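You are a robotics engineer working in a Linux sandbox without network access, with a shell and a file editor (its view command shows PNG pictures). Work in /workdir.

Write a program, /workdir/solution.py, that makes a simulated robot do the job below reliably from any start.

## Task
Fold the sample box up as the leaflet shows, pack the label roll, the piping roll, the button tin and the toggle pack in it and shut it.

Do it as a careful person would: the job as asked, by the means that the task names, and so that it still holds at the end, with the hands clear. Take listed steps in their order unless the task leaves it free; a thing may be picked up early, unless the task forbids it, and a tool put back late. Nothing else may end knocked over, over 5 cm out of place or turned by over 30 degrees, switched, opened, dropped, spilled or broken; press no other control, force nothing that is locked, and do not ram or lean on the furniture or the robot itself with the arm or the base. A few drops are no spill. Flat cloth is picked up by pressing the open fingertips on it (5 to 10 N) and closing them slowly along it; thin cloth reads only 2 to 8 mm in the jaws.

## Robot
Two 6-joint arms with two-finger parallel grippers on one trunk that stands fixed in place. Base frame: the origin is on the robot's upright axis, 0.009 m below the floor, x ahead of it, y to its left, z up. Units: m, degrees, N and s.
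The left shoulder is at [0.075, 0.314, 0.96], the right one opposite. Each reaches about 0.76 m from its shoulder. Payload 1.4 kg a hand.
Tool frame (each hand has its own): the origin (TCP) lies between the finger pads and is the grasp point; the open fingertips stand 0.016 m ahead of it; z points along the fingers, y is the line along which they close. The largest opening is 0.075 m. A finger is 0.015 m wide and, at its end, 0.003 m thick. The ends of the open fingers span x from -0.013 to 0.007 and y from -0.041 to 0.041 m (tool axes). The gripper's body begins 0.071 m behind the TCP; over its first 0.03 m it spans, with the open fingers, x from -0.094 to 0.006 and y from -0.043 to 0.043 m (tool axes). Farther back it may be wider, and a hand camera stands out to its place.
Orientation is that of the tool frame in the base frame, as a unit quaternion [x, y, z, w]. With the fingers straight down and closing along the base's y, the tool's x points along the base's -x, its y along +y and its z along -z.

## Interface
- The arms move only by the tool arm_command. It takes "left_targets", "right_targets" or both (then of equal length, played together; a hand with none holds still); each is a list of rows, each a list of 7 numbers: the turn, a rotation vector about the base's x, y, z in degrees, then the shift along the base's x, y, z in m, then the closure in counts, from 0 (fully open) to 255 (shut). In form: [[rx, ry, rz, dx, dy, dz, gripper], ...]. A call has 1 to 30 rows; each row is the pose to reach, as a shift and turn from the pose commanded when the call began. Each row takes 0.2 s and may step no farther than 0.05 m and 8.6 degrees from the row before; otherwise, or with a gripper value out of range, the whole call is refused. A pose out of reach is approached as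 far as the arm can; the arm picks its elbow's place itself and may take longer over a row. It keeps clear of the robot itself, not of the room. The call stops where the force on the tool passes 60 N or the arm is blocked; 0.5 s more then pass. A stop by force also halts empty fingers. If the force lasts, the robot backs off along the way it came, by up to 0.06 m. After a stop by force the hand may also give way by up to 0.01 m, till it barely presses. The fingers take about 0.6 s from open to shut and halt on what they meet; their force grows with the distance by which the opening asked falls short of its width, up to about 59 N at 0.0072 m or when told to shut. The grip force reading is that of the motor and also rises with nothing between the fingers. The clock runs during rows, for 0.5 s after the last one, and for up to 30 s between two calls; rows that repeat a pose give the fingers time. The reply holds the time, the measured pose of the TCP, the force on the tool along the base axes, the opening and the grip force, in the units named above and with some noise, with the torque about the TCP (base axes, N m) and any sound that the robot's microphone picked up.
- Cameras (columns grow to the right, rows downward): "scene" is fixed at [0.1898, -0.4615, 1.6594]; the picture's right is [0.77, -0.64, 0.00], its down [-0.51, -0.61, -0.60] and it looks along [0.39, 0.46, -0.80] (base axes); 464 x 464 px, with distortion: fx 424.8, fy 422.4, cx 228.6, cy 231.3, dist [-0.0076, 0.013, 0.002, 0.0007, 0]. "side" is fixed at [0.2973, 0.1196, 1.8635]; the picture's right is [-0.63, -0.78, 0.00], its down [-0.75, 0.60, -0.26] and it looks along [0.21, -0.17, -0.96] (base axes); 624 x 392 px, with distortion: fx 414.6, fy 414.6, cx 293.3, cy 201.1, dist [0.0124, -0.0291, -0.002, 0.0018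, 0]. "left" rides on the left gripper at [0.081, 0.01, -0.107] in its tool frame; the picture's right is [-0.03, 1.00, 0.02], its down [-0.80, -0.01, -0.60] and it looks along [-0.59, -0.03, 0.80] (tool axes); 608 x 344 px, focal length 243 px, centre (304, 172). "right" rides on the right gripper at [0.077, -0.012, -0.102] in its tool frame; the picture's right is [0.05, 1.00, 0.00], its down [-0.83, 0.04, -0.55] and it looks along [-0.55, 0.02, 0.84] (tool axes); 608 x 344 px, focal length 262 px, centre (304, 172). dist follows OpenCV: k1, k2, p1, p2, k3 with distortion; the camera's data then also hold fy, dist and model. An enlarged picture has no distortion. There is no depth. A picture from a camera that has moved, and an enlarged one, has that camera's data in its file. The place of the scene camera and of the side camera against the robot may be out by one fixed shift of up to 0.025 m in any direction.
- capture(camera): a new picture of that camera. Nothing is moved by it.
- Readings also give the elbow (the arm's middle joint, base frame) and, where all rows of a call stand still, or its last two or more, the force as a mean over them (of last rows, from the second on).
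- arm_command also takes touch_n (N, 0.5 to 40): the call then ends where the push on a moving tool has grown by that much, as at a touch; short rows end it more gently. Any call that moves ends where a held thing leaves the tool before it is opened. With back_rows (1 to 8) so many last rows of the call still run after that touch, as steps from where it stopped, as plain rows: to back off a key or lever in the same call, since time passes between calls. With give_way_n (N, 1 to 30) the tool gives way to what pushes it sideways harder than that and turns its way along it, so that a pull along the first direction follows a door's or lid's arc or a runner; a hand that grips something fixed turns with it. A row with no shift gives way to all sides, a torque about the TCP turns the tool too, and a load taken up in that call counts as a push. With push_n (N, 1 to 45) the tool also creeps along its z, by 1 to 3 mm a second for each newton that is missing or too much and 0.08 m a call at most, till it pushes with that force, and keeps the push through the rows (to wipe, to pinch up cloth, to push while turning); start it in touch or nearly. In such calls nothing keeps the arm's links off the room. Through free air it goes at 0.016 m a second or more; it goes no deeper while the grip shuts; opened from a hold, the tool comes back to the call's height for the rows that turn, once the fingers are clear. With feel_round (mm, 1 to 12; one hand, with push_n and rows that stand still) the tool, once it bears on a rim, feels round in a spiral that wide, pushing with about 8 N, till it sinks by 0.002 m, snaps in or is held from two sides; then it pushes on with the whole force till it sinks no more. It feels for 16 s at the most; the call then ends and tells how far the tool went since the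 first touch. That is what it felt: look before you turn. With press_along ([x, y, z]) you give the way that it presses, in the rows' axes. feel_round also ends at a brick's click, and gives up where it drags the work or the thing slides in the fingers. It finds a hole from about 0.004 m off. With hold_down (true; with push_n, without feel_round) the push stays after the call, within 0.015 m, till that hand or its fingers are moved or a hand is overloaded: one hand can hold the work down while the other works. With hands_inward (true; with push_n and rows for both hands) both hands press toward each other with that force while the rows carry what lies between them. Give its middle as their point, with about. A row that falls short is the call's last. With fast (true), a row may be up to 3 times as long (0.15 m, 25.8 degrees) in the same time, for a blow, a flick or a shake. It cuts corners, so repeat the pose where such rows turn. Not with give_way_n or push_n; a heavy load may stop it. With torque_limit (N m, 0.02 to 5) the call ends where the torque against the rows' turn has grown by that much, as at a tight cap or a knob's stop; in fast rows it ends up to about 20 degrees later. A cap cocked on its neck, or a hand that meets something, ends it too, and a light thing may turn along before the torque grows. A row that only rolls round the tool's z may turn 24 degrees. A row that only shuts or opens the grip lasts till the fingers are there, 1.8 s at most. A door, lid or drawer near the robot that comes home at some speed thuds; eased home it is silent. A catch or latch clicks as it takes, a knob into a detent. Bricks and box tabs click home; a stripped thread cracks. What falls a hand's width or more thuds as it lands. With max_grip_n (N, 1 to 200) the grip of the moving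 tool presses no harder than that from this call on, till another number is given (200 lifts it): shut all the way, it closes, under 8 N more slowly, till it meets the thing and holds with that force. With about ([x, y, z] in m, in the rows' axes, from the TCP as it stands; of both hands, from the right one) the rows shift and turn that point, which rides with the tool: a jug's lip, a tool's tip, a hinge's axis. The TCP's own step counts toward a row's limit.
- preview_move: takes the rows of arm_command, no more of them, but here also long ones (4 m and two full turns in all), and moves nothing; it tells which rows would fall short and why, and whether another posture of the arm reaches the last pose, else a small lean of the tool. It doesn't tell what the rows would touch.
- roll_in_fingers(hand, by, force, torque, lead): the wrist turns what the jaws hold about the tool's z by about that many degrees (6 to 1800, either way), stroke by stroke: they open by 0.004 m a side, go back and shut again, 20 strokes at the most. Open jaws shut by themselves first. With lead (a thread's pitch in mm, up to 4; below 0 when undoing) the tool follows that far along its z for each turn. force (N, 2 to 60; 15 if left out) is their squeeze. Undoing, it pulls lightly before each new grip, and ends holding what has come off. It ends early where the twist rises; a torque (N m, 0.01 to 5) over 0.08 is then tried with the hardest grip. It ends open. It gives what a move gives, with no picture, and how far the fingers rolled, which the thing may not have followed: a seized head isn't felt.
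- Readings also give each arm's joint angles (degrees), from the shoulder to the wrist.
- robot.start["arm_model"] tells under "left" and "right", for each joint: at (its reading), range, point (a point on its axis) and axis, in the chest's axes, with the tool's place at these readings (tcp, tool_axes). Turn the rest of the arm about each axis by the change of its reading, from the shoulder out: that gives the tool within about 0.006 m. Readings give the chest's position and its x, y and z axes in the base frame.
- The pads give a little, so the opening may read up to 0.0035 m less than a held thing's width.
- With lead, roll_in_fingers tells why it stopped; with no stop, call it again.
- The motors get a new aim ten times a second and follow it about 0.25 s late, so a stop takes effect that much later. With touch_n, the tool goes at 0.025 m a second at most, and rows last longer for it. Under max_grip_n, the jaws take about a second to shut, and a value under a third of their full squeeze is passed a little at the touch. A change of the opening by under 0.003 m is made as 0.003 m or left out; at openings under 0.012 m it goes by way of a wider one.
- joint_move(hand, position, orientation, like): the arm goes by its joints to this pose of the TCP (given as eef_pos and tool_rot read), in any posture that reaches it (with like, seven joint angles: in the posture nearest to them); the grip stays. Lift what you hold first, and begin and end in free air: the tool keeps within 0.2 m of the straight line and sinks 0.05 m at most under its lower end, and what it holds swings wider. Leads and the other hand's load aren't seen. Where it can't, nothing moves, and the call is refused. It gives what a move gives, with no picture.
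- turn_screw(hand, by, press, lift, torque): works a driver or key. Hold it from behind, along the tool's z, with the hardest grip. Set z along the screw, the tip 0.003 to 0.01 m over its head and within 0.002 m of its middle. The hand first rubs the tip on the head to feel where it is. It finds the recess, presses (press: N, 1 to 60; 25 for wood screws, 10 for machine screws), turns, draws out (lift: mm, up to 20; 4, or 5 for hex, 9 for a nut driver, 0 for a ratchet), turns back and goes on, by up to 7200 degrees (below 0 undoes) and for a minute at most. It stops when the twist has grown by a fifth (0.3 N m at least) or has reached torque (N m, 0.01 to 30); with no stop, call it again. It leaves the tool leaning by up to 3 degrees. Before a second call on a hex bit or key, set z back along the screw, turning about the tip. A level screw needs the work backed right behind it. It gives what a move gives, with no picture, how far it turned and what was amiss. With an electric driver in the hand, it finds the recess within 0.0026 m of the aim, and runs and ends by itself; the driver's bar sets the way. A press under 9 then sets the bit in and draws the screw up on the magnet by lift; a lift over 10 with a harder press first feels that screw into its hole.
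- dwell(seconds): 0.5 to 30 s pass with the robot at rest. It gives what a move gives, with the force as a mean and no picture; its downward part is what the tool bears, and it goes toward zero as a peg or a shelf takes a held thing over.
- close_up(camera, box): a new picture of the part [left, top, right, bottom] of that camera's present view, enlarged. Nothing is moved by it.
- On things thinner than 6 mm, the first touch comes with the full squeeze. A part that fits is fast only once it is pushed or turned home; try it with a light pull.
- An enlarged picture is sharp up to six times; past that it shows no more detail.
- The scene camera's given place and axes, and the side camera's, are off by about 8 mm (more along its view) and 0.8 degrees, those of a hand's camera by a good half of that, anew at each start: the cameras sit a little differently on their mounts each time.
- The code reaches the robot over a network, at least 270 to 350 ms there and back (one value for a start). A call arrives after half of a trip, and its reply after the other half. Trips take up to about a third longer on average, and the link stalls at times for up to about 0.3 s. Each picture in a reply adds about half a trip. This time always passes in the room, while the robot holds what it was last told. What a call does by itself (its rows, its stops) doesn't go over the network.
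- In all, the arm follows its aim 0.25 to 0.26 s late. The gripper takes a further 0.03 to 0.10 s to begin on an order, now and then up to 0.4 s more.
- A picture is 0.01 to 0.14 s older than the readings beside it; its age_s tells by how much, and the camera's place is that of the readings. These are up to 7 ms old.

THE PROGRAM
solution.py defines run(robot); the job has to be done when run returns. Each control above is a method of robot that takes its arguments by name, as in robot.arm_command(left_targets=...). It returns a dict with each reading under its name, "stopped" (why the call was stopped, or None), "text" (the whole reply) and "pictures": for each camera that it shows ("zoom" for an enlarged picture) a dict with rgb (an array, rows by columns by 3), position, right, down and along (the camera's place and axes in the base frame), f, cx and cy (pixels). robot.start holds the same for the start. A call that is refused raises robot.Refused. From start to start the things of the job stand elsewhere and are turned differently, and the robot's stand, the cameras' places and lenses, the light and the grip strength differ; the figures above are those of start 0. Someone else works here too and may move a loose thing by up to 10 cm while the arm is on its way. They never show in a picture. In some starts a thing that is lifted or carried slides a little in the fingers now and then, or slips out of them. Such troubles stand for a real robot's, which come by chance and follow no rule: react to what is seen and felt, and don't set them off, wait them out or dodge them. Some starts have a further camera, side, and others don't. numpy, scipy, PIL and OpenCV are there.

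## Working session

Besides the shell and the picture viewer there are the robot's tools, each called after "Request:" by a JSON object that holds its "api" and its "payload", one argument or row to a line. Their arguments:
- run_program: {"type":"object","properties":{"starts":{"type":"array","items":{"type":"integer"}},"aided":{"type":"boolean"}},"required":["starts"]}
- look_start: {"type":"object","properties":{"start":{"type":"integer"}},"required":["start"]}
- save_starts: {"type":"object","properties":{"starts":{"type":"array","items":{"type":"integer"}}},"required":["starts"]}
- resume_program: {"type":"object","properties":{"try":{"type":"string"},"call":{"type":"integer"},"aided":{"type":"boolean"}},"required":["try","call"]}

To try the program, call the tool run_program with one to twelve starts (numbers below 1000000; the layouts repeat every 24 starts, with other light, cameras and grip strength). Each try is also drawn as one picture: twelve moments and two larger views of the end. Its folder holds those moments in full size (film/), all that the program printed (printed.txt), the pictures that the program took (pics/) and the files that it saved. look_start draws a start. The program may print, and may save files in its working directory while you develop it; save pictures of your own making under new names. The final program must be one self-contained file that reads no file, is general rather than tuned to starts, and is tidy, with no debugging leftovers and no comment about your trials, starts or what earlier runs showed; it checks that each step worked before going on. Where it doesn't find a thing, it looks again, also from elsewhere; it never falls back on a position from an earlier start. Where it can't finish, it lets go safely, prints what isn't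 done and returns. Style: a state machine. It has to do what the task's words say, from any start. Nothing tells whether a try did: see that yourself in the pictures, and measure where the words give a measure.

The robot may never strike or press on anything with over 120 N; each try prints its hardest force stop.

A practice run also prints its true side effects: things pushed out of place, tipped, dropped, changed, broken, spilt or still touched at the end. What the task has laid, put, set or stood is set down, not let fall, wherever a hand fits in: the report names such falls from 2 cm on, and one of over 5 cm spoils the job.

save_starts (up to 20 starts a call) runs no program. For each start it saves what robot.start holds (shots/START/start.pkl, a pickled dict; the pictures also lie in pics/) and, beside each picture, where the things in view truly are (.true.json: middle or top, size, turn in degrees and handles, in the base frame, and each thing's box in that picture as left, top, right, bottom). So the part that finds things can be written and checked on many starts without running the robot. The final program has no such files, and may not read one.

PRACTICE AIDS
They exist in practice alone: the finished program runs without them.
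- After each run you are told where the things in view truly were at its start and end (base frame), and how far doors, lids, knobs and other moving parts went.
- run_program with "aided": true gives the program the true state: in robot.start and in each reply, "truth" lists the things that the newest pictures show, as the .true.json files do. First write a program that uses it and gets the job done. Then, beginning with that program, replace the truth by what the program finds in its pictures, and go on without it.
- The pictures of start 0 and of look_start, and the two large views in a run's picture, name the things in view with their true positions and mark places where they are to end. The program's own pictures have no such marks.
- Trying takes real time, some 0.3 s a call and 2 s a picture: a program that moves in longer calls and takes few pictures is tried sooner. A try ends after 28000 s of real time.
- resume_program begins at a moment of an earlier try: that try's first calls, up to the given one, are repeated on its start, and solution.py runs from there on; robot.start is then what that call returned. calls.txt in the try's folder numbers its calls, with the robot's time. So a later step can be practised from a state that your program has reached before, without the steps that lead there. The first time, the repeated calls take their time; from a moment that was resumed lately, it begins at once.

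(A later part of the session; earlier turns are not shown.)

```bash
cd /workdir && ls && wc -l src/*.py && cat build lg
```

```text
__pycache__
build
dev
last
lg
mont.py
pics
runs
shots
solution.py
src
start0
v
  176 src/a_base.py
  361 src/b_box.py
  162 src/c_things.py
  176 src/d_motion.py
  253 src/e_bench.py
  290 src/f_job.py
   87 src/z_dev.py
    0 src/z_exp.py
 1505 total
#!/bin/sh
# ./build final | ./build "dict-args e.g. resume='054_start2/state26',ticks=3,until='x',fails=0,state='y'"
cd /workdir; cat src/[a-f]_*.py > solution.py; [ "$1" = final ] || { cat src/z_dev.py src/z_exp.py; echo "CFG=dict($1)"; } >> solution.py; python3 -m py_compile solution.py
#!/bin/sh
# ./lg [run] : the log without empty lines
grep -v 'view_from\|look_round\| visit[a-z_]*:\|[0-9] | $' ${1:-$(./last)}/log.txt | sed 's/  */ /g;s/\[ /[/g;s/ | $//' | cut -c1-170
```

```bash
cd /workdir && cat src/a_base.py src/d_motion.py
```

```text
"""Folds a die-cut mailer box, packs four small things in it and shuts it.

Lengths are in mm, angles in degrees and forces in N; poses are 4 x 4 matrices in the base frame.
The box frame lies in the middle of the box's floor, x towards its right side and y towards its lid.
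"""
from collections import namedtuple
from itertools import product

import cv2
import numpy as np
from numpy.linalg import inv, norm
from scipy.ndimage import gaussian_filter1d, map_coordinates
from scipy.spatial.transform import Rotation


class Trouble(Exception):
    """A step did not go as meant."""


# ---------------------------------------------------------------------------------------- geometry

X, Y, Z = np.eye(3)
ZERO = np.zeros(3)


def vec(*values):
    return np.array(values, float)


def unit(v):
    return v / norm(v, axis=-1, keepdims=True)


def dot(a, b):
    return (a * b).sum(-1)


def sin(angle):
    return np.sin(np.radians(angle))


def cos(angle):
    return np.cos(np.radians(angle))


def bearing(x, y):
    return np.degrees(np.arctan2(y, x))


def wrap(angle):
    return (angle + 180) % 360 - 180


def rot(turn):
    """The matrix of a rotation vector."""
    return cv2.Rodrigues(np.radians(turn))[0]


def turn_of(matrix):
    return Rotation.from_matrix(matrix[:3, :3]).as_rotvec(degrees=True)


def pose(place, axes=np.eye(3)):
    result = np.eye(4)
    result[:3, :3], result[:3, 3] = axes, place
    return result


def flat_pose(x, y, z, yaw):
    """One or many level poses."""
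    rows = cos(yaw), -sin(yaw), 0, x, sin(yaw), cos(yaw), 0, y, 0, 0, 1, z, 0, 0, 0, 1
    return np.stack(np.broadcast_arrays(*rows), -1).reshape(*np.shape(x), 4, 4)


def apply(frame, points):
    return points @ frame[:3, :3].T + frame[:3, 3]


def nudge(frame, change):
    """The frame shifted by change[:3] and turned on the spot by change[3:]."""
    return pose(frame[:3, 3] + change[:3], rot(change[3:]) @ frame[:3, :3])


def change_between(start, end):
    return np.r_[end[:3, 3] - start[:3, 3], turn_of(end[:3, :3] @ start[:3, :3].T)]


def blend(start, end, part):
    return nudge(start, part * change_between(start, end))


def strides(start, end, step, turn):
    """How many steps of at most this length and turn lie between two poses."""
    change = change_between(start, end)
    return max(1, int(np.ceil(max(norm(change[:3]) / step, norm(change[3:]) / turn))))


# ---------------------------------------------------------------------------------------- the arms

SIDE = {"left": 1, "right": -1}
OTHER = {"left": "right", "right": "left"}
SHOULDER = {hand: vec(60, 300 * side, 960) for hand, side in SIDE.items()}
COLLAR, UPPER_ARM, FOREARM, WRIST, ELBOW_BEND = 20, 264, np.hypot(245, 60), 73.9, bearing(245, 60)
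WRIST_TO_TOOL = vec(44.5, 0, 166.2)
JOINT_RANGE = vec([-148, -88, 25, -88, 2, -118], [173, 118, 175, 88, 178, 118])
JOINT_STIFFNESS = vec(80, 80, 80, 10, 10, 10)  # N m / rad
FINGERS_DOWN = np.diag([-1.0, 1.0, -1.0])
TIP = vec(1, 0, 16)
WIDE = 75
HAND_CORNERS = vec(*[(x, side * y, z) for x, y, z in [(0, 41, 16), (-95, 45, -55), (100, 22, -110), (-45, 40, -200)]
                     for side in (1, -1)])


def chain(hand, joints):
    """The tool's pose, and a point on the axis and the axis of each joint."""
    side = SIDE[hand]
    plane = rot(-side * joints[0] * Z)
    shoulder = SHOULDER[hand] + COLLAR * plane[:, 0]
    elbow = shoulder + UPPER_ARM * plane @ rot(joints[1] * Y)[:, 2]
    cuff = elbow + FOREARM * plane @ rot((joints[1] + joints[2] - ELBOW_BEND) * Y)[:, 2]
    link = plane @ rot(joints[1:4].sum() * Y)
    wrist = cuff + WRIST * link[:, 2]
    axes = link @ rot(-side * (joints[4] - 90) * X) @ rot(-side * joints[5] * Z)
    return (pose(wrist + axes @ WRIST_TO_TOOL, axes),
            vec(SHOULDER[hand], shoulder, elbow, cuff, wrist, wrist),
            vec(-side * Z, plane[:, 1], plane[:, 1], plane[:, 1], -side * link[:, 0], -side * axes[:, 2]))


def joints_for(hand, tool):
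    """The joint angles for one or many poses of the tool; beyond the arm's reach the elbow's is negative."""
    side, (across, closing, along, place) = SIDE[hand], np.moveaxis(tool[..., :3, :], -1, 0)
    wrist = place - tool[..., :3, :3] @ WRIST_TO_TOOL - SHOULDER[hand]
    radial = unit(wrist * [1, 1, 0])
    normal = radial[..., [1, 0, 2]] * [-1, 1, 0]
    link = unit(along - dot(along, normal)[..., None] * normal)
    cuff = wrist - WRIST * link
    out, up = dot(cuff, radial) - COLLAR, cuff @ Z
    stretch = (out ** 2 + up ** 2 - UPPER_ARM ** 2 - FOREARM ** 2) / (2 * UPPER_ARM * FOREARM)
    bend = np.degrees(np.arccos(np.clip(stretch, -1, 1)))
    lift = bearing(up, out) - bearing(UPPER_ARM + FOREARM * cos(bend), FOREARM * sin(bend))
    pitch = bearing(link @ Z, dot(link, radial)) % 360 - lift - bend - ELBOW_BEND
    elbow = np.where(stretch <= 1, bend + ELBOW_BEND, UPPER_ARM + FOREARM - np.hypot(out, up))
    hinge = link[..., 2:] * radial - dot(link, radial)[..., None] * Z
    return np.stack([-side * bearing(radial @ X, radial @ Y), lift, elbow, pitch,
                     90 + side * np.degrees(np.arcsin(dot(along, normal))),
                     -side * bearing(dot(hinge, across), -dot(hinge, closing))], -1)


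def slack(hand, tool):
    """How far the joints stay from their stops; negative where a pose is out of reach."""
    joints = joints_for(hand, tool)
    return np.minimum(joints - JOINT_RANGE[0], JOINT_RANGE[1] - joints).min(-1)


def levers(hand, joints, point):
    """The torque on each joint (N m) per newton at a point of the tool, one row a joint."""
    tool, pivots, axes = chain(hand, joints)
    return np.cross(axes, apply(tool, point) - pivots) / 1000


def weight_torques(hand, joints):
    tool, pivots, axes = chain(hand, joints)
    masses = [(1, 1.4, pivots[1:3].mean(0)), (2, 1.0, pivots[2:4].mean(0)), (4, 0.85, pivots[4]),
              (5, 0.6, pivots[4] + tool[:3, :3] @ vec(3, 0, 75))]
    return sum((np.arange(6) <= last) * np.cross(axes, centre - pivots)[:, 2] * -0.00981 * mass
               for last, mass, centre in masses)


def attitude(heading, tilt=0.0, lean=0.0):
    """The axes of a tool that points down, its camera looking towards the heading.

    With tilt the fingers point that way too; with lean they point to the left of it.
    """
    return rot(heading * Z) @ rot(lean * X) @ rot(-tilt * Y) @ FINGERS_DOWN


# ------------------------------------------------------------------------------------------ moving

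Way = namedtuple("Way", "tool gap push point")
Way.__doc__ = "A true pose of the tool, its opening (None: as it is) and the force that a point of it exerts."
FLEX = 0.25  # mm / N by which an arm gives without its readings showing it


def way(place, axes, gap=None, push=ZERO, point=TIP):
    """The way point that puts a point of the tool at a place."""
    return Way(pose(place - axes @ point, axes), gap, push, point)


def framed(frame, target):
    return target._replace(tool=frame @ target.tool, push=frame[:3, :3] @ target.push)


def shifted(target, shift):
    return target._replace(tool=pose(shift) @ target.tool, push=ZERO)


def raised(target, height):
    return shifted(target, height * Z)


class Arms:
    """Moves the soft arms along true poses, allowing for joint friction and for the forces wanted."""

    def __init__(self, robot, belief):
        self.robot, self.belief = robot, belief
        self.reply = robot.start
        self.command = {hand: self.read(hand) for hand in SIDE}
        self.aim = {hand: Way(self.read(hand), WIDE, ZERO, TIP) for hand in SIDE}
        self.heard, self.stopped_at = "", {}

    def call(self, control, **arguments):
        reply = getattr(self.robot, control)(**arguments)
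        self.heard += "".join(line for line in reply["text"].splitlines() if "heard" in line)
        if "left_eef_pos" in reply:
            self.reply = reply
        return reply

    def read(self, hand):
        axes = Rotation.from_quat(self.reply[hand + "_tool_rot"]).as_matrix()
        return pose(1000 * vec(*self.reply[hand + "_eef_pos"]), axes)

    def gap(self, hand):
        return 1000 * self.reply[hand + "_finger_gap"]

    def here(self, hand, push=ZERO):
        """The way point at which the hand is now."""
        tool = pose(-FLEX * self.aim[hand].push) @ self.belief.true_pose(hand, self.read(hand))
        return Way(tool, None, push, self.aim[hand].point)

    def view(self, hand):
        return View(hand, self.call("capture", camera=hand)["pictures"][hand], self.read(hand))

    def wait(self, seconds):
        self.call("dwell", seconds=seconds)

    def jaws(self, hand, gap, force=200):
        """Opens or shuts the jaws on the spot and gives the opening that they come to."""
        self.aim[hand] = self.aim[hand]._replace(gap=gap)
        self.play([{hand: (self.command[hand], gap)}], max_grip_n=force)
        return self.gap(hand)

    def go(self, paths, step=25, turn=5, rest=1, **options):
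        """Takes each hand through its way points; two hands keep time with each other."""
        aims = {hand: [self.aim[hand]] for hand in paths}
        for targets in zip(*paths.values()):
            legs = {}
            for hand, target in zip(paths, targets):
                start = aims[hand][-1]
                tool = pose(FLEX * target.push) @ self.belief.reading_for(hand, target.tool)
                legs[hand] = start, target._replace(tool=tool, gap=start.gap if target.gap is None else target.gap)
            count = max(max(strides(start.tool, end.tool, step, turn), int(norm(end.push - start.push) / 2.5))
                        for start, end in legs.values())
            for (hand, (start, end)), part in product(legs.items(), np.arange(1, count + 1) / count):
                aims[hand].append(Way(blend(start.tool, end.tool, part), start.gap + part * (end.gap - start.gap),
                                      start.push + part * (end.push - start.push), end.point))
        commands = [self.commands_for(hand, path[1:]) for hand, path in aims.items()]
        rows = [dict(zip(aims, row)) for row in zip(*commands)]
        self.aim.update({hand: path[-1] for hand, path in aims.items()})
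        self.play(rows + rows[-1:] * rest, **options)

    def follow(self, paths, limit):
        """Goes through way points against a load, of up to limit, that it learns from how the hands lag."""
        for targets in zip(*paths.values()):
            pushed = {}
            for hand, target in zip(paths, targets):
                aim, read = self.aim[hand], self.read(hand)
                arms = levers(hand, joints_for(hand, read), aim.point)
                give = 1000 * arms.T @ (arms / JOINT_STIFFNESS[:, None])
                push = aim.push + 0.7 * np.linalg.solve(give, apply(aim.tool, aim.point) - apply(read, aim.point))
                pushed[hand] = [target._replace(push=push * limit / max(limit, norm(push)))]
            self.go(pushed, step=6)

    def commands_for(self, hand, aims):
        """The commands under which the joints come to these aims against their friction and the load."""
        commands, last, sense = [], joints_for(hand, self.read(hand)), np.zeros(6)
        least = min(0, slack(hand, self.aim[hand].tool), slack(hand, self.read(hand))) - 2
        for aim in aims:
            if slack(hand, aim.tool) < least:
                raise Trouble(f"the {hand} hand cannot reach its work")
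            joints = joints_for(hand, aim.tool)
            moved = abs(joints - last) > 0.1
            sense[moved], last[moved] = np.sign(joints - last)[moved], joints[moved]
            friction = vec(0.3, 0.3, 0.62, 0.5, 0.55, 0.5)
            friction += abs(weight_torques(hand, joints)) * vec(0, 0.11, 0, 0.4, 0, 0)
            load = np.degrees(levers(hand, joints, aim.point) @ aim.push / JOINT_STIFFNESS)
            lead = sense * friction + load - vec(0, 0.17, 0.13, 0, 0, 0)
            commands.append((chain(hand, np.clip(joints + lead, *JOINT_RANGE))[0], aim.gap))
        return commands

    def play(self, rows, **options):
        """Sends rows of commanded poses and openings, and takes them up again after a stop."""
        stops = 0
        pressing = {hand: (self.command[hand], aim.gap) for hand, aim in self.aim.items() if aim.push.any()}
        while rows:
            rows = self.divided(rows, *((15, 3) if stops else (49, 7.5)))
            targets = {hand + "_targets": [self.row(hand, *row[hand]) for row in rows[:30]] for hand in rows[0]}
            reply = self.call("arm_command", **targets, **options)
            if "out of reach" in reply["text"]:
                for hand in rows[0]:
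                    self.settle(hand)
                raise Trouble("an arm could not follow its path")
            if not reply["stopped"]:
                self.command.update({hand: tool for hand, (tool, _) in rows[:30][-1].items()})
                rows = rows[30:]
                continue
            stops += 1
            self.stopped_at = {hand: self.read(hand) for hand in SIDE}
            self.command.update(self.stopped_at)
            if stops > 3:
                self.aim.update({hand: Way(self.read(hand), self.aim[hand].gap, ZERO, TIP) for hand in SIDE})
                raise Trouble("an arm is blocked")
            done = next((int(word) for word in reply["stopped"].split() if word.isdigit()), 1)
            rows = [{**pressing, **row} for row in rows[min(done, len(rows)) - 1:]]

    def divided(self, rows, step, turn):
        result, last = [], dict(self.command)
        for row in rows:
            count = max(strides(last[hand], tool, step, turn) for hand, (tool, _) in row.items())
            result += [{hand: (blend(last[hand], tool, part), gap) for hand, (tool, gap) in row.items()}
                       for part in np.arange(1, count + 1) / count]
            last = {hand: tool for hand, (tool, _) in row.items()}
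        return result

    def row(self, hand, tool, gap):
        change = change_between(self.command[hand], tool)
        return np.r_[change[3:], change[:3] / 1000, 255 * np.clip(1 - gap / WIDE, 0, 1)].tolist()

    def settle(self, hand):
        """Makes the pose that the hand reads its commanded one."""
        tool = self.command[hand] = self.read(hand)
        self.aim[hand] = Way(tool, self.aim[hand].gap, ZERO, TIP)
        try:
            self.call("joint_move", hand=hand, position=(tool[:3, 3] / 1000).tolist(),
                      orientation=Rotation.from_matrix(tool[:3, :3]).as_quat().tolist())
        except self.robot.Refused:
            pass

    def travel(self, hand, target, height=75):
        """Goes to a way point with the fingertips at least this high over the table on the way."""
        start = self.here(hand)
        ends = [raised(end, max(0, self.belief.table + height - apply(end.tool, TIP)[2])) for end in (start, target)]
        lowest = min(end.tool[2, 3] for end in ends)
        tools = [chain(hand, joints)[0] for joints in np.linspace(*[joints_for(hand, end.tool) for end in ends], 7)]
        swing = [raised(target._replace(tool=tool), max(0, lowest - tool[2, 3])) for tool in tools[1:]]
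        self.go({hand: [start, ends[0], *swing, target]}, step=40, turn=7)

    def park(self, hand, height=90):
        spot = way(vec(270, 370 * SIDE[hand], self.belief.table + 185), attitude(0, -5))
        if norm(self.here(hand).tool[:3, 3] - spot.tool[:3, 3]) > 25:
            self.travel(hand, spot, height)
```

```bash
cd /workdir && cat src/e_bench.py
```

```text
# ----------------------------------------------------------------------------------- handling things

LID_AWAY, LID_LEFT = vec(410, 30, -90), vec(390, -50, 0)  # where the box is best worked on: x, y, yaw
WORK_CENTRE, WORK_WIDTH = vec(430, 30), 660
EASY = 5


class Bench:
    """Looks at the table, and moves the box and the things to where the hands can work on them."""

    def __init__(self, robot):
        self.belief = Belief()
        self.arms = Arms(robot, self.belief)
        self.desk, self.things, self.calibrated = None, {}, set()

    def view(self, hand):
        view = self.arms.view(hand)
        if hand not in self.calibrated and self.arms.gap(hand) > 70:
            if self.belief.see_fingertips(view, self.arms.gap(hand)):
                self.calibrated.add(hand)
        return view

    def view_from(self, hand, x, y, height, heading, tilt, lean=0):
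        """A view from a place that is given for the left hand, and mirrored for the right one."""
        side = SIDE[hand]
        self.arms.travel(hand, way(vec(x, side * y, self.belief.table + height),
                                   attitude(side * heading, tilt, side * lean), 0 if hand in self.calibrated else WIDE))
        return self.view(hand)

    def look_round(self):
        """Finds the box, the table's edges, the leaflet's stand and the things."""
        arms, belief, views, found = self.arms, self.belief, [], 0
        for hand in sorted(SIDE, key=lambda hand: -SIDE[hand] * arms.read(hand)[1, 3]):
            arms.park(hand)
        for hand in SIDE:
            for spot in ((290, 130, 190, -15, -8), (400, 150, 110, -30, 20, -30), (370, 80, 110, 0, 25, 25)):
                views.append(self.view_from(hand, *spot))
                found += found and belief.see_box(views[-1]) or belief.see_box(views[-1], search=True)
            for spot in ((410, 280, 170, -90, -15), (350, 200, 170, 65, -10), (270, 370, 185, 0, -12)):
                views.append(self.view_from(hand, *spot))
                found += found and belief.see_box(views[-1])
        if found < 6:
            self.belief = arms.belief = Belief()
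            self.calibrated.clear()
            raise Trouble("the box is not to be seen")
        self.desk = Desk(belief, views)
        places = grid((430, 0), (330, 600), 3)
        allowed = np.minimum(self.desk.support(places), self.desk.clearance(places)) > 10
        self.things = {thing: sight(belief, views, thing, places, allowed) for thing in THINGS}

    def look(self, hand):
        """Finds the box from where the hand is."""
        view = self.view(hand)
        if self.belief.see_box(view):
            return
        self.belief.loosen(40, 12)
        if not self.belief.see_box(view, search=True):
            raise Trouble("the box is not where it was")

    def on_box(self, paths):
        return {hand: [framed(self.belief.box, target) for target in path] for hand, path in paths.items()}

    def work(self, paths, **options):
        """Goes through way points that are given in the box frame."""
        self.arms.go(self.on_box(paths), **options)

    def visit(self, hand, target):
        """Takes the hand to a way point in the box frame and looks from there."""
        self.arms.travel(hand, framed(self.belief.box, target))
        self.look(hand)

    def visit_alone(self, hand, target):
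        self.arms.park(OTHER[hand])
        self.visit(hand, target)

    def hold(self, hand, target):
        """Pins the box down with the fingertips."""
        self.visit_alone(hand, raised(target, 70))
        self.work({hand: [raised(target, 15), target._replace(push=-3 * Z)]}, step=12)
        self.arms.go({hand: [self.arms.here(hand, target.push)]})

    def ease(self, hand, tools):
        """The hand's room in these poses: degrees to a joint's stop, or as much for 3 mm to an obstacle."""
        corners = HAND_CORNERS @ np.swapaxes(tools[..., :2, :3], -1, -2) + tools[..., None, :2, 3]
        free = np.min([self.desk.clearance(corners), corners[..., 0] - 85,
                       norm(corners - SHOULDER[hand][:2], axis=-1) - 85], (0, -1))
        return np.minimum(slack(hand, tools), free / 3)

    def ease_of(self, needs, boxes=None):
        """The least room of the hands on their way points, which are given in the box frame."""
        boxes = self.belief.box if boxes is None else boxes
        return np.min([self.ease(hand, boxes @ target.tool) for hand, targets in needs.items() for target in targets], 0)

    def crowding(self, states):
        """By how much the box, at each x, y and yaw, comes too near to other things or to the table's edge."""
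        outline = edge_points(panel_poses(np.eye(4), self.belief.mean[4:]), slice(None, None, 10))[:, :2]
        places = states[..., None, :2] + turned(outline, states[..., 2:])
        free = np.min([self.desk.clearance(places), places[..., 0] - 90,
                       *(norm(places - thing.place, axis=-1) - THING_RADIUS for thing in self.things.values())], (0, -1))
        return np.maximum(0, 25 - free) + np.maximum(0, 50 - self.desk.support(states[..., :2]))

    def boxes_at(self, states):
        return flat_pose(states[..., 0], states[..., 1], self.belief.mean[2], states[..., 2])

    def bring(self, needs, usual):
        """Moves the box, unless the hands can reach these way points where it is. Tells whether they can."""
        def comfort(states):
            boxes = self.boxes_at(states)
            pressed = [(boxes @ target.tool @ pose(target.point))[..., :2, 3]
                       for targets in needs.values() for target in targets if target.push[2] < 0]
            room = np.min([self.ease_of(needs, boxes), *(self.desk.support(place) / 3 for place in pressed)], 0)
            return np.minimum(room, 14) - self.crowding(states) / 2

        goal = optimise(lambda states: comfort(states) - norm((states - usual) / [60, 60, 20], axis=-1),
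                        usual, vec(110, 150, 40 if self.raised_sides() else 0), 150)
        now = self.belief.mean[Belief.PLANAR]
        if comfort(now) > min(EASY, comfort(goal) - 3) and abs(wrap(now[2] - usual[2])) < 50:
            return True
        self.carry(self.route(now, goal))
        return False

    def route(self, start, goal):
        """The states through which the box gets to the goal, swerving round what is in its way."""
        parts = np.linspace(0, 1, 17)[:, None]

        def routes(swerves, end):
            return start + parts * (end - start) + swerves[..., None, :] * np.sqrt(4 * parts * (1 - parts))

        def merit(states):
            astray = np.maximum(0, norm(states[..., :2] - WORK_CENTRE, axis=-1) - 100).sum(-1)
            return -self.crowding(states).sum(-1) - (norm(np.diff(states, axis=-2), axis=-1).sum(-1) + astray) / 10

        turn = wrap(goal[2] - start[2])
        ends = [vec(*goal[:2], start[2] + by) for by in (turn - 360, turn, turn + 360) if abs(by) < 220]
        return max((routes(optimise(lambda swerves: merit(routes(swerves, end)), ZERO, vec(100, 150, 20), 30), end)
                    for end in ends), key=merit)

    def raised_sides(self):
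        return [flank for flank in FLANK if self.belief.angle(flank + " side") > 55]

    def carry(self, route):
        """Slides the box as far along the route as one grip allows: by a raised side, else by pressing on it."""
        arms, belief, boxes, sides = self.arms, self.belief, self.boxes_at(route), self.raised_sides()
        if not sides:
            grips = product(SIDE, [vec(0, y, HALF_CARD) for y in (40, 90)], range(-90, 270, 45), (-12, 0, 12, 25))
        elif belief.angle("back wall") < 10:
            grips = product(SIDE, [vec(88 * FLANK[side], 0, 22) for side in sides], (-90, 90), (-12, 0, 12, 25))
        else:
            grips = product(["right"], [vec(87 * FLANK[side], -40, 28) for side in sides], [90], (0, 12, 25))
        options = []
        for hand, place, heading, tilt in grips:
            grip = way(place, attitude(heading, tilt))
            room = np.minimum.accumulate(self.ease(hand, boxes @ grip.tool))
            count = np.count_nonzero(room > EASY)
            options.append((count, room[count - 1] - abs(tilt) / 3, hand, grip))
        count, _, hand, grip = max(options, key=lambda option: option[:2])
        if count < 2:
            raise Trouble("the box cannot be moved")

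        opening = 40 if sides else WIDE
        self.visit_alone(hand, raised(grip, 55)._replace(gap=opening))
        if sides:
            push = -Z
            self.work({hand: [grip]}, step=12)
            if not 1 < arms.jaws(hand, 0, 25) < 7:
                raise Trouble("the box's side is not between the fingers")
        else:
            push = 4 * unit(boxes[-1, :3, 3] - boxes[0, :3, 3]) - 8 * Z
            self.work({hand: [grip, grip._replace(push=-8 * Z)]}, step=12)
        belief.mean[Belief.PLANAR] = route[count - 1]
        belief.loosen(8, 4)
        for side in sides:
            belief.expect(side + " side", belief.angle(side + " side"), 2)
        arms.go({hand: [framed(box, grip)._replace(push=push) for box in boxes[1:count]]}, step=15)
        arms.jaws(hand, opening)
        self.visit(hand, raised(grip, 70))

    def grasp_for(self, hand, thing, liked_tilt=4):
        """The way point at which the hand best takes the thing, its tilt and its merit."""
        _, place, yaw = self.things[thing]
        others = vec(*[other.place for name, other in self.things.items() if name != thing])
        straight, options = bearing(*place - SHOULDER[hand][:2]), []
        headings = yaw + vec(0, 180) if thing == "toggle pack" else straight + np.arange(-90, 91, 30)
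        for heading, tilt in product(headings, range(-24, 41, 8)):
            grasp = way(vec(*place, self.belief.table + 5), attitude(heading, tilt), WIDE)
            fingers = apply(grasp.tool, vec([-10, -42, 10], [-10, 42, 10]))[:, None, :2]
            room = min(self.ease(hand, grasp.tool), 14, norm(fingers - others, axis=-1).min() - THING_RADIUS)
            options.append((grasp, tilt, room - abs(tilt - liked_tilt) / 3 - abs(wrap(heading - straight)) / 40))
        return max(options, key=lambda option: option[2])

    def find(self, hand, thing):
        """Looks for the thing from ever higher over where it was, till the hand is right above it."""
        for height in (50, 50, 170, 50, 50):
            known = self.things[thing].place
            self.arms.travel(hand, raised(self.grasp_for(hand, thing)[0], height), 55)
            seen = sight(self.belief, [self.view(hand)], thing, grid(known, (130, 130), 3))
            if seen.likeness > 0.5:
                self.things[thing] = seen
                if norm(seen.place - known) < 20 and height == 50:
                    return
        raise Trouble(f"the {thing} is not to be seen")

    def pick(self, hand, thing, liked_tilt=4):
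        """Takes the thing between the fingers and gives the hand's tilt."""
        self.arms.park(OTHER[hand])
        self.find(hand, thing)
        grasp, tilt, _ = self.grasp_for(hand, thing, liked_tilt)
        self.arms.go({hand: [raised(grasp, 28), grasp]}, step=10)
        if self.arms.jaws(hand, 0, 6 if "roll" in thing else 10) < 8:
            raise Trouble(f"the {thing} is not between the fingers")
        return tilt

    def put(self, hand, thing, target, height):
        """Carries the thing this high to a way point and sets it down there."""
        arms = self.arms
        arms.stopped_at = {hand: arms.read(hand)}
        arms.travel(hand, raised(target, height), height)
        if arms.gap(hand) < 8:
            place = apply(self.belief.true_pose(hand, arms.stopped_at[hand]), TIP)[:2]
            self.things[thing] = self.things[thing]._replace(place=place)
            raise Trouble(f"the {thing} slipped out of the fingers")
        arms.go({hand: [target, target._replace(push=-2 * Z)]}, step=8)
        arms.jaws(hand, 62 if "roll" in thing else arms.gap(hand) + 11)
        self.things[thing] = Sighting(1, apply(target.tool, TIP)[:2], bearing(*target.tool[:2, 0]))
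        arms.go({hand: [arms.here(hand), raised(arms.here(hand), height + 15)]}, step=15)

    def parking_merit(self, hand, thing, places, tilts):
        """How well places suit the thing: out of the box's way, on the table, apart from the rest and in reach."""
        headings = bearing(*(places - SHOULDER[hand][:2]).T)
        frames = flat_pose(*places.T, self.belief.table + 5, headings)
        room = np.min([self.ease(hand, frames @ way(ZERO, attitude(0, tilt)).tool) for tilt in tilts], 0)
        apart = np.min([norm(places - other.place, axis=-1) for name, other in self.things.items() if name != thing], 0)
        return np.minimum(0, [2 * (room - 12), self.desk.support(places) - 50, (apart - 100) / 2, 520 - places[..., 0],
                              (SIDE[hand] * (places[..., 1] - WORK_CENTRE[1]) - WORK_WIDTH / 2) / 3]).sum(0)

    def put_aside(self, hand, thing):
        """Moves the thing out of the box's way, if it has to be. Tells whether it had to."""
        start, tilt = self.things[thing].place, self.grasp_for(hand, thing)[1]

        def best_place():
            return optimise(lambda places: self.parking_merit(hand, thing, places, (4, tilt))
                            - norm(places - start, axis=-1) / 50, vec(380, 400 * SIDE[hand]), vec(170, 150), 100)

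        now, then = self.parking_merit(hand, thing, vec(start, best_place()), (np.clip(tilt, -8, 16),))
        if now > then - 12:
            return False
        tilt = self.pick(hand, thing)
        place = best_place()
        self.put(hand, thing, way(vec(*place, self.belief.table + 5),
                                  attitude(bearing(*place - SHOULDER[hand][:2]), tilt)), 35)
        return True
```

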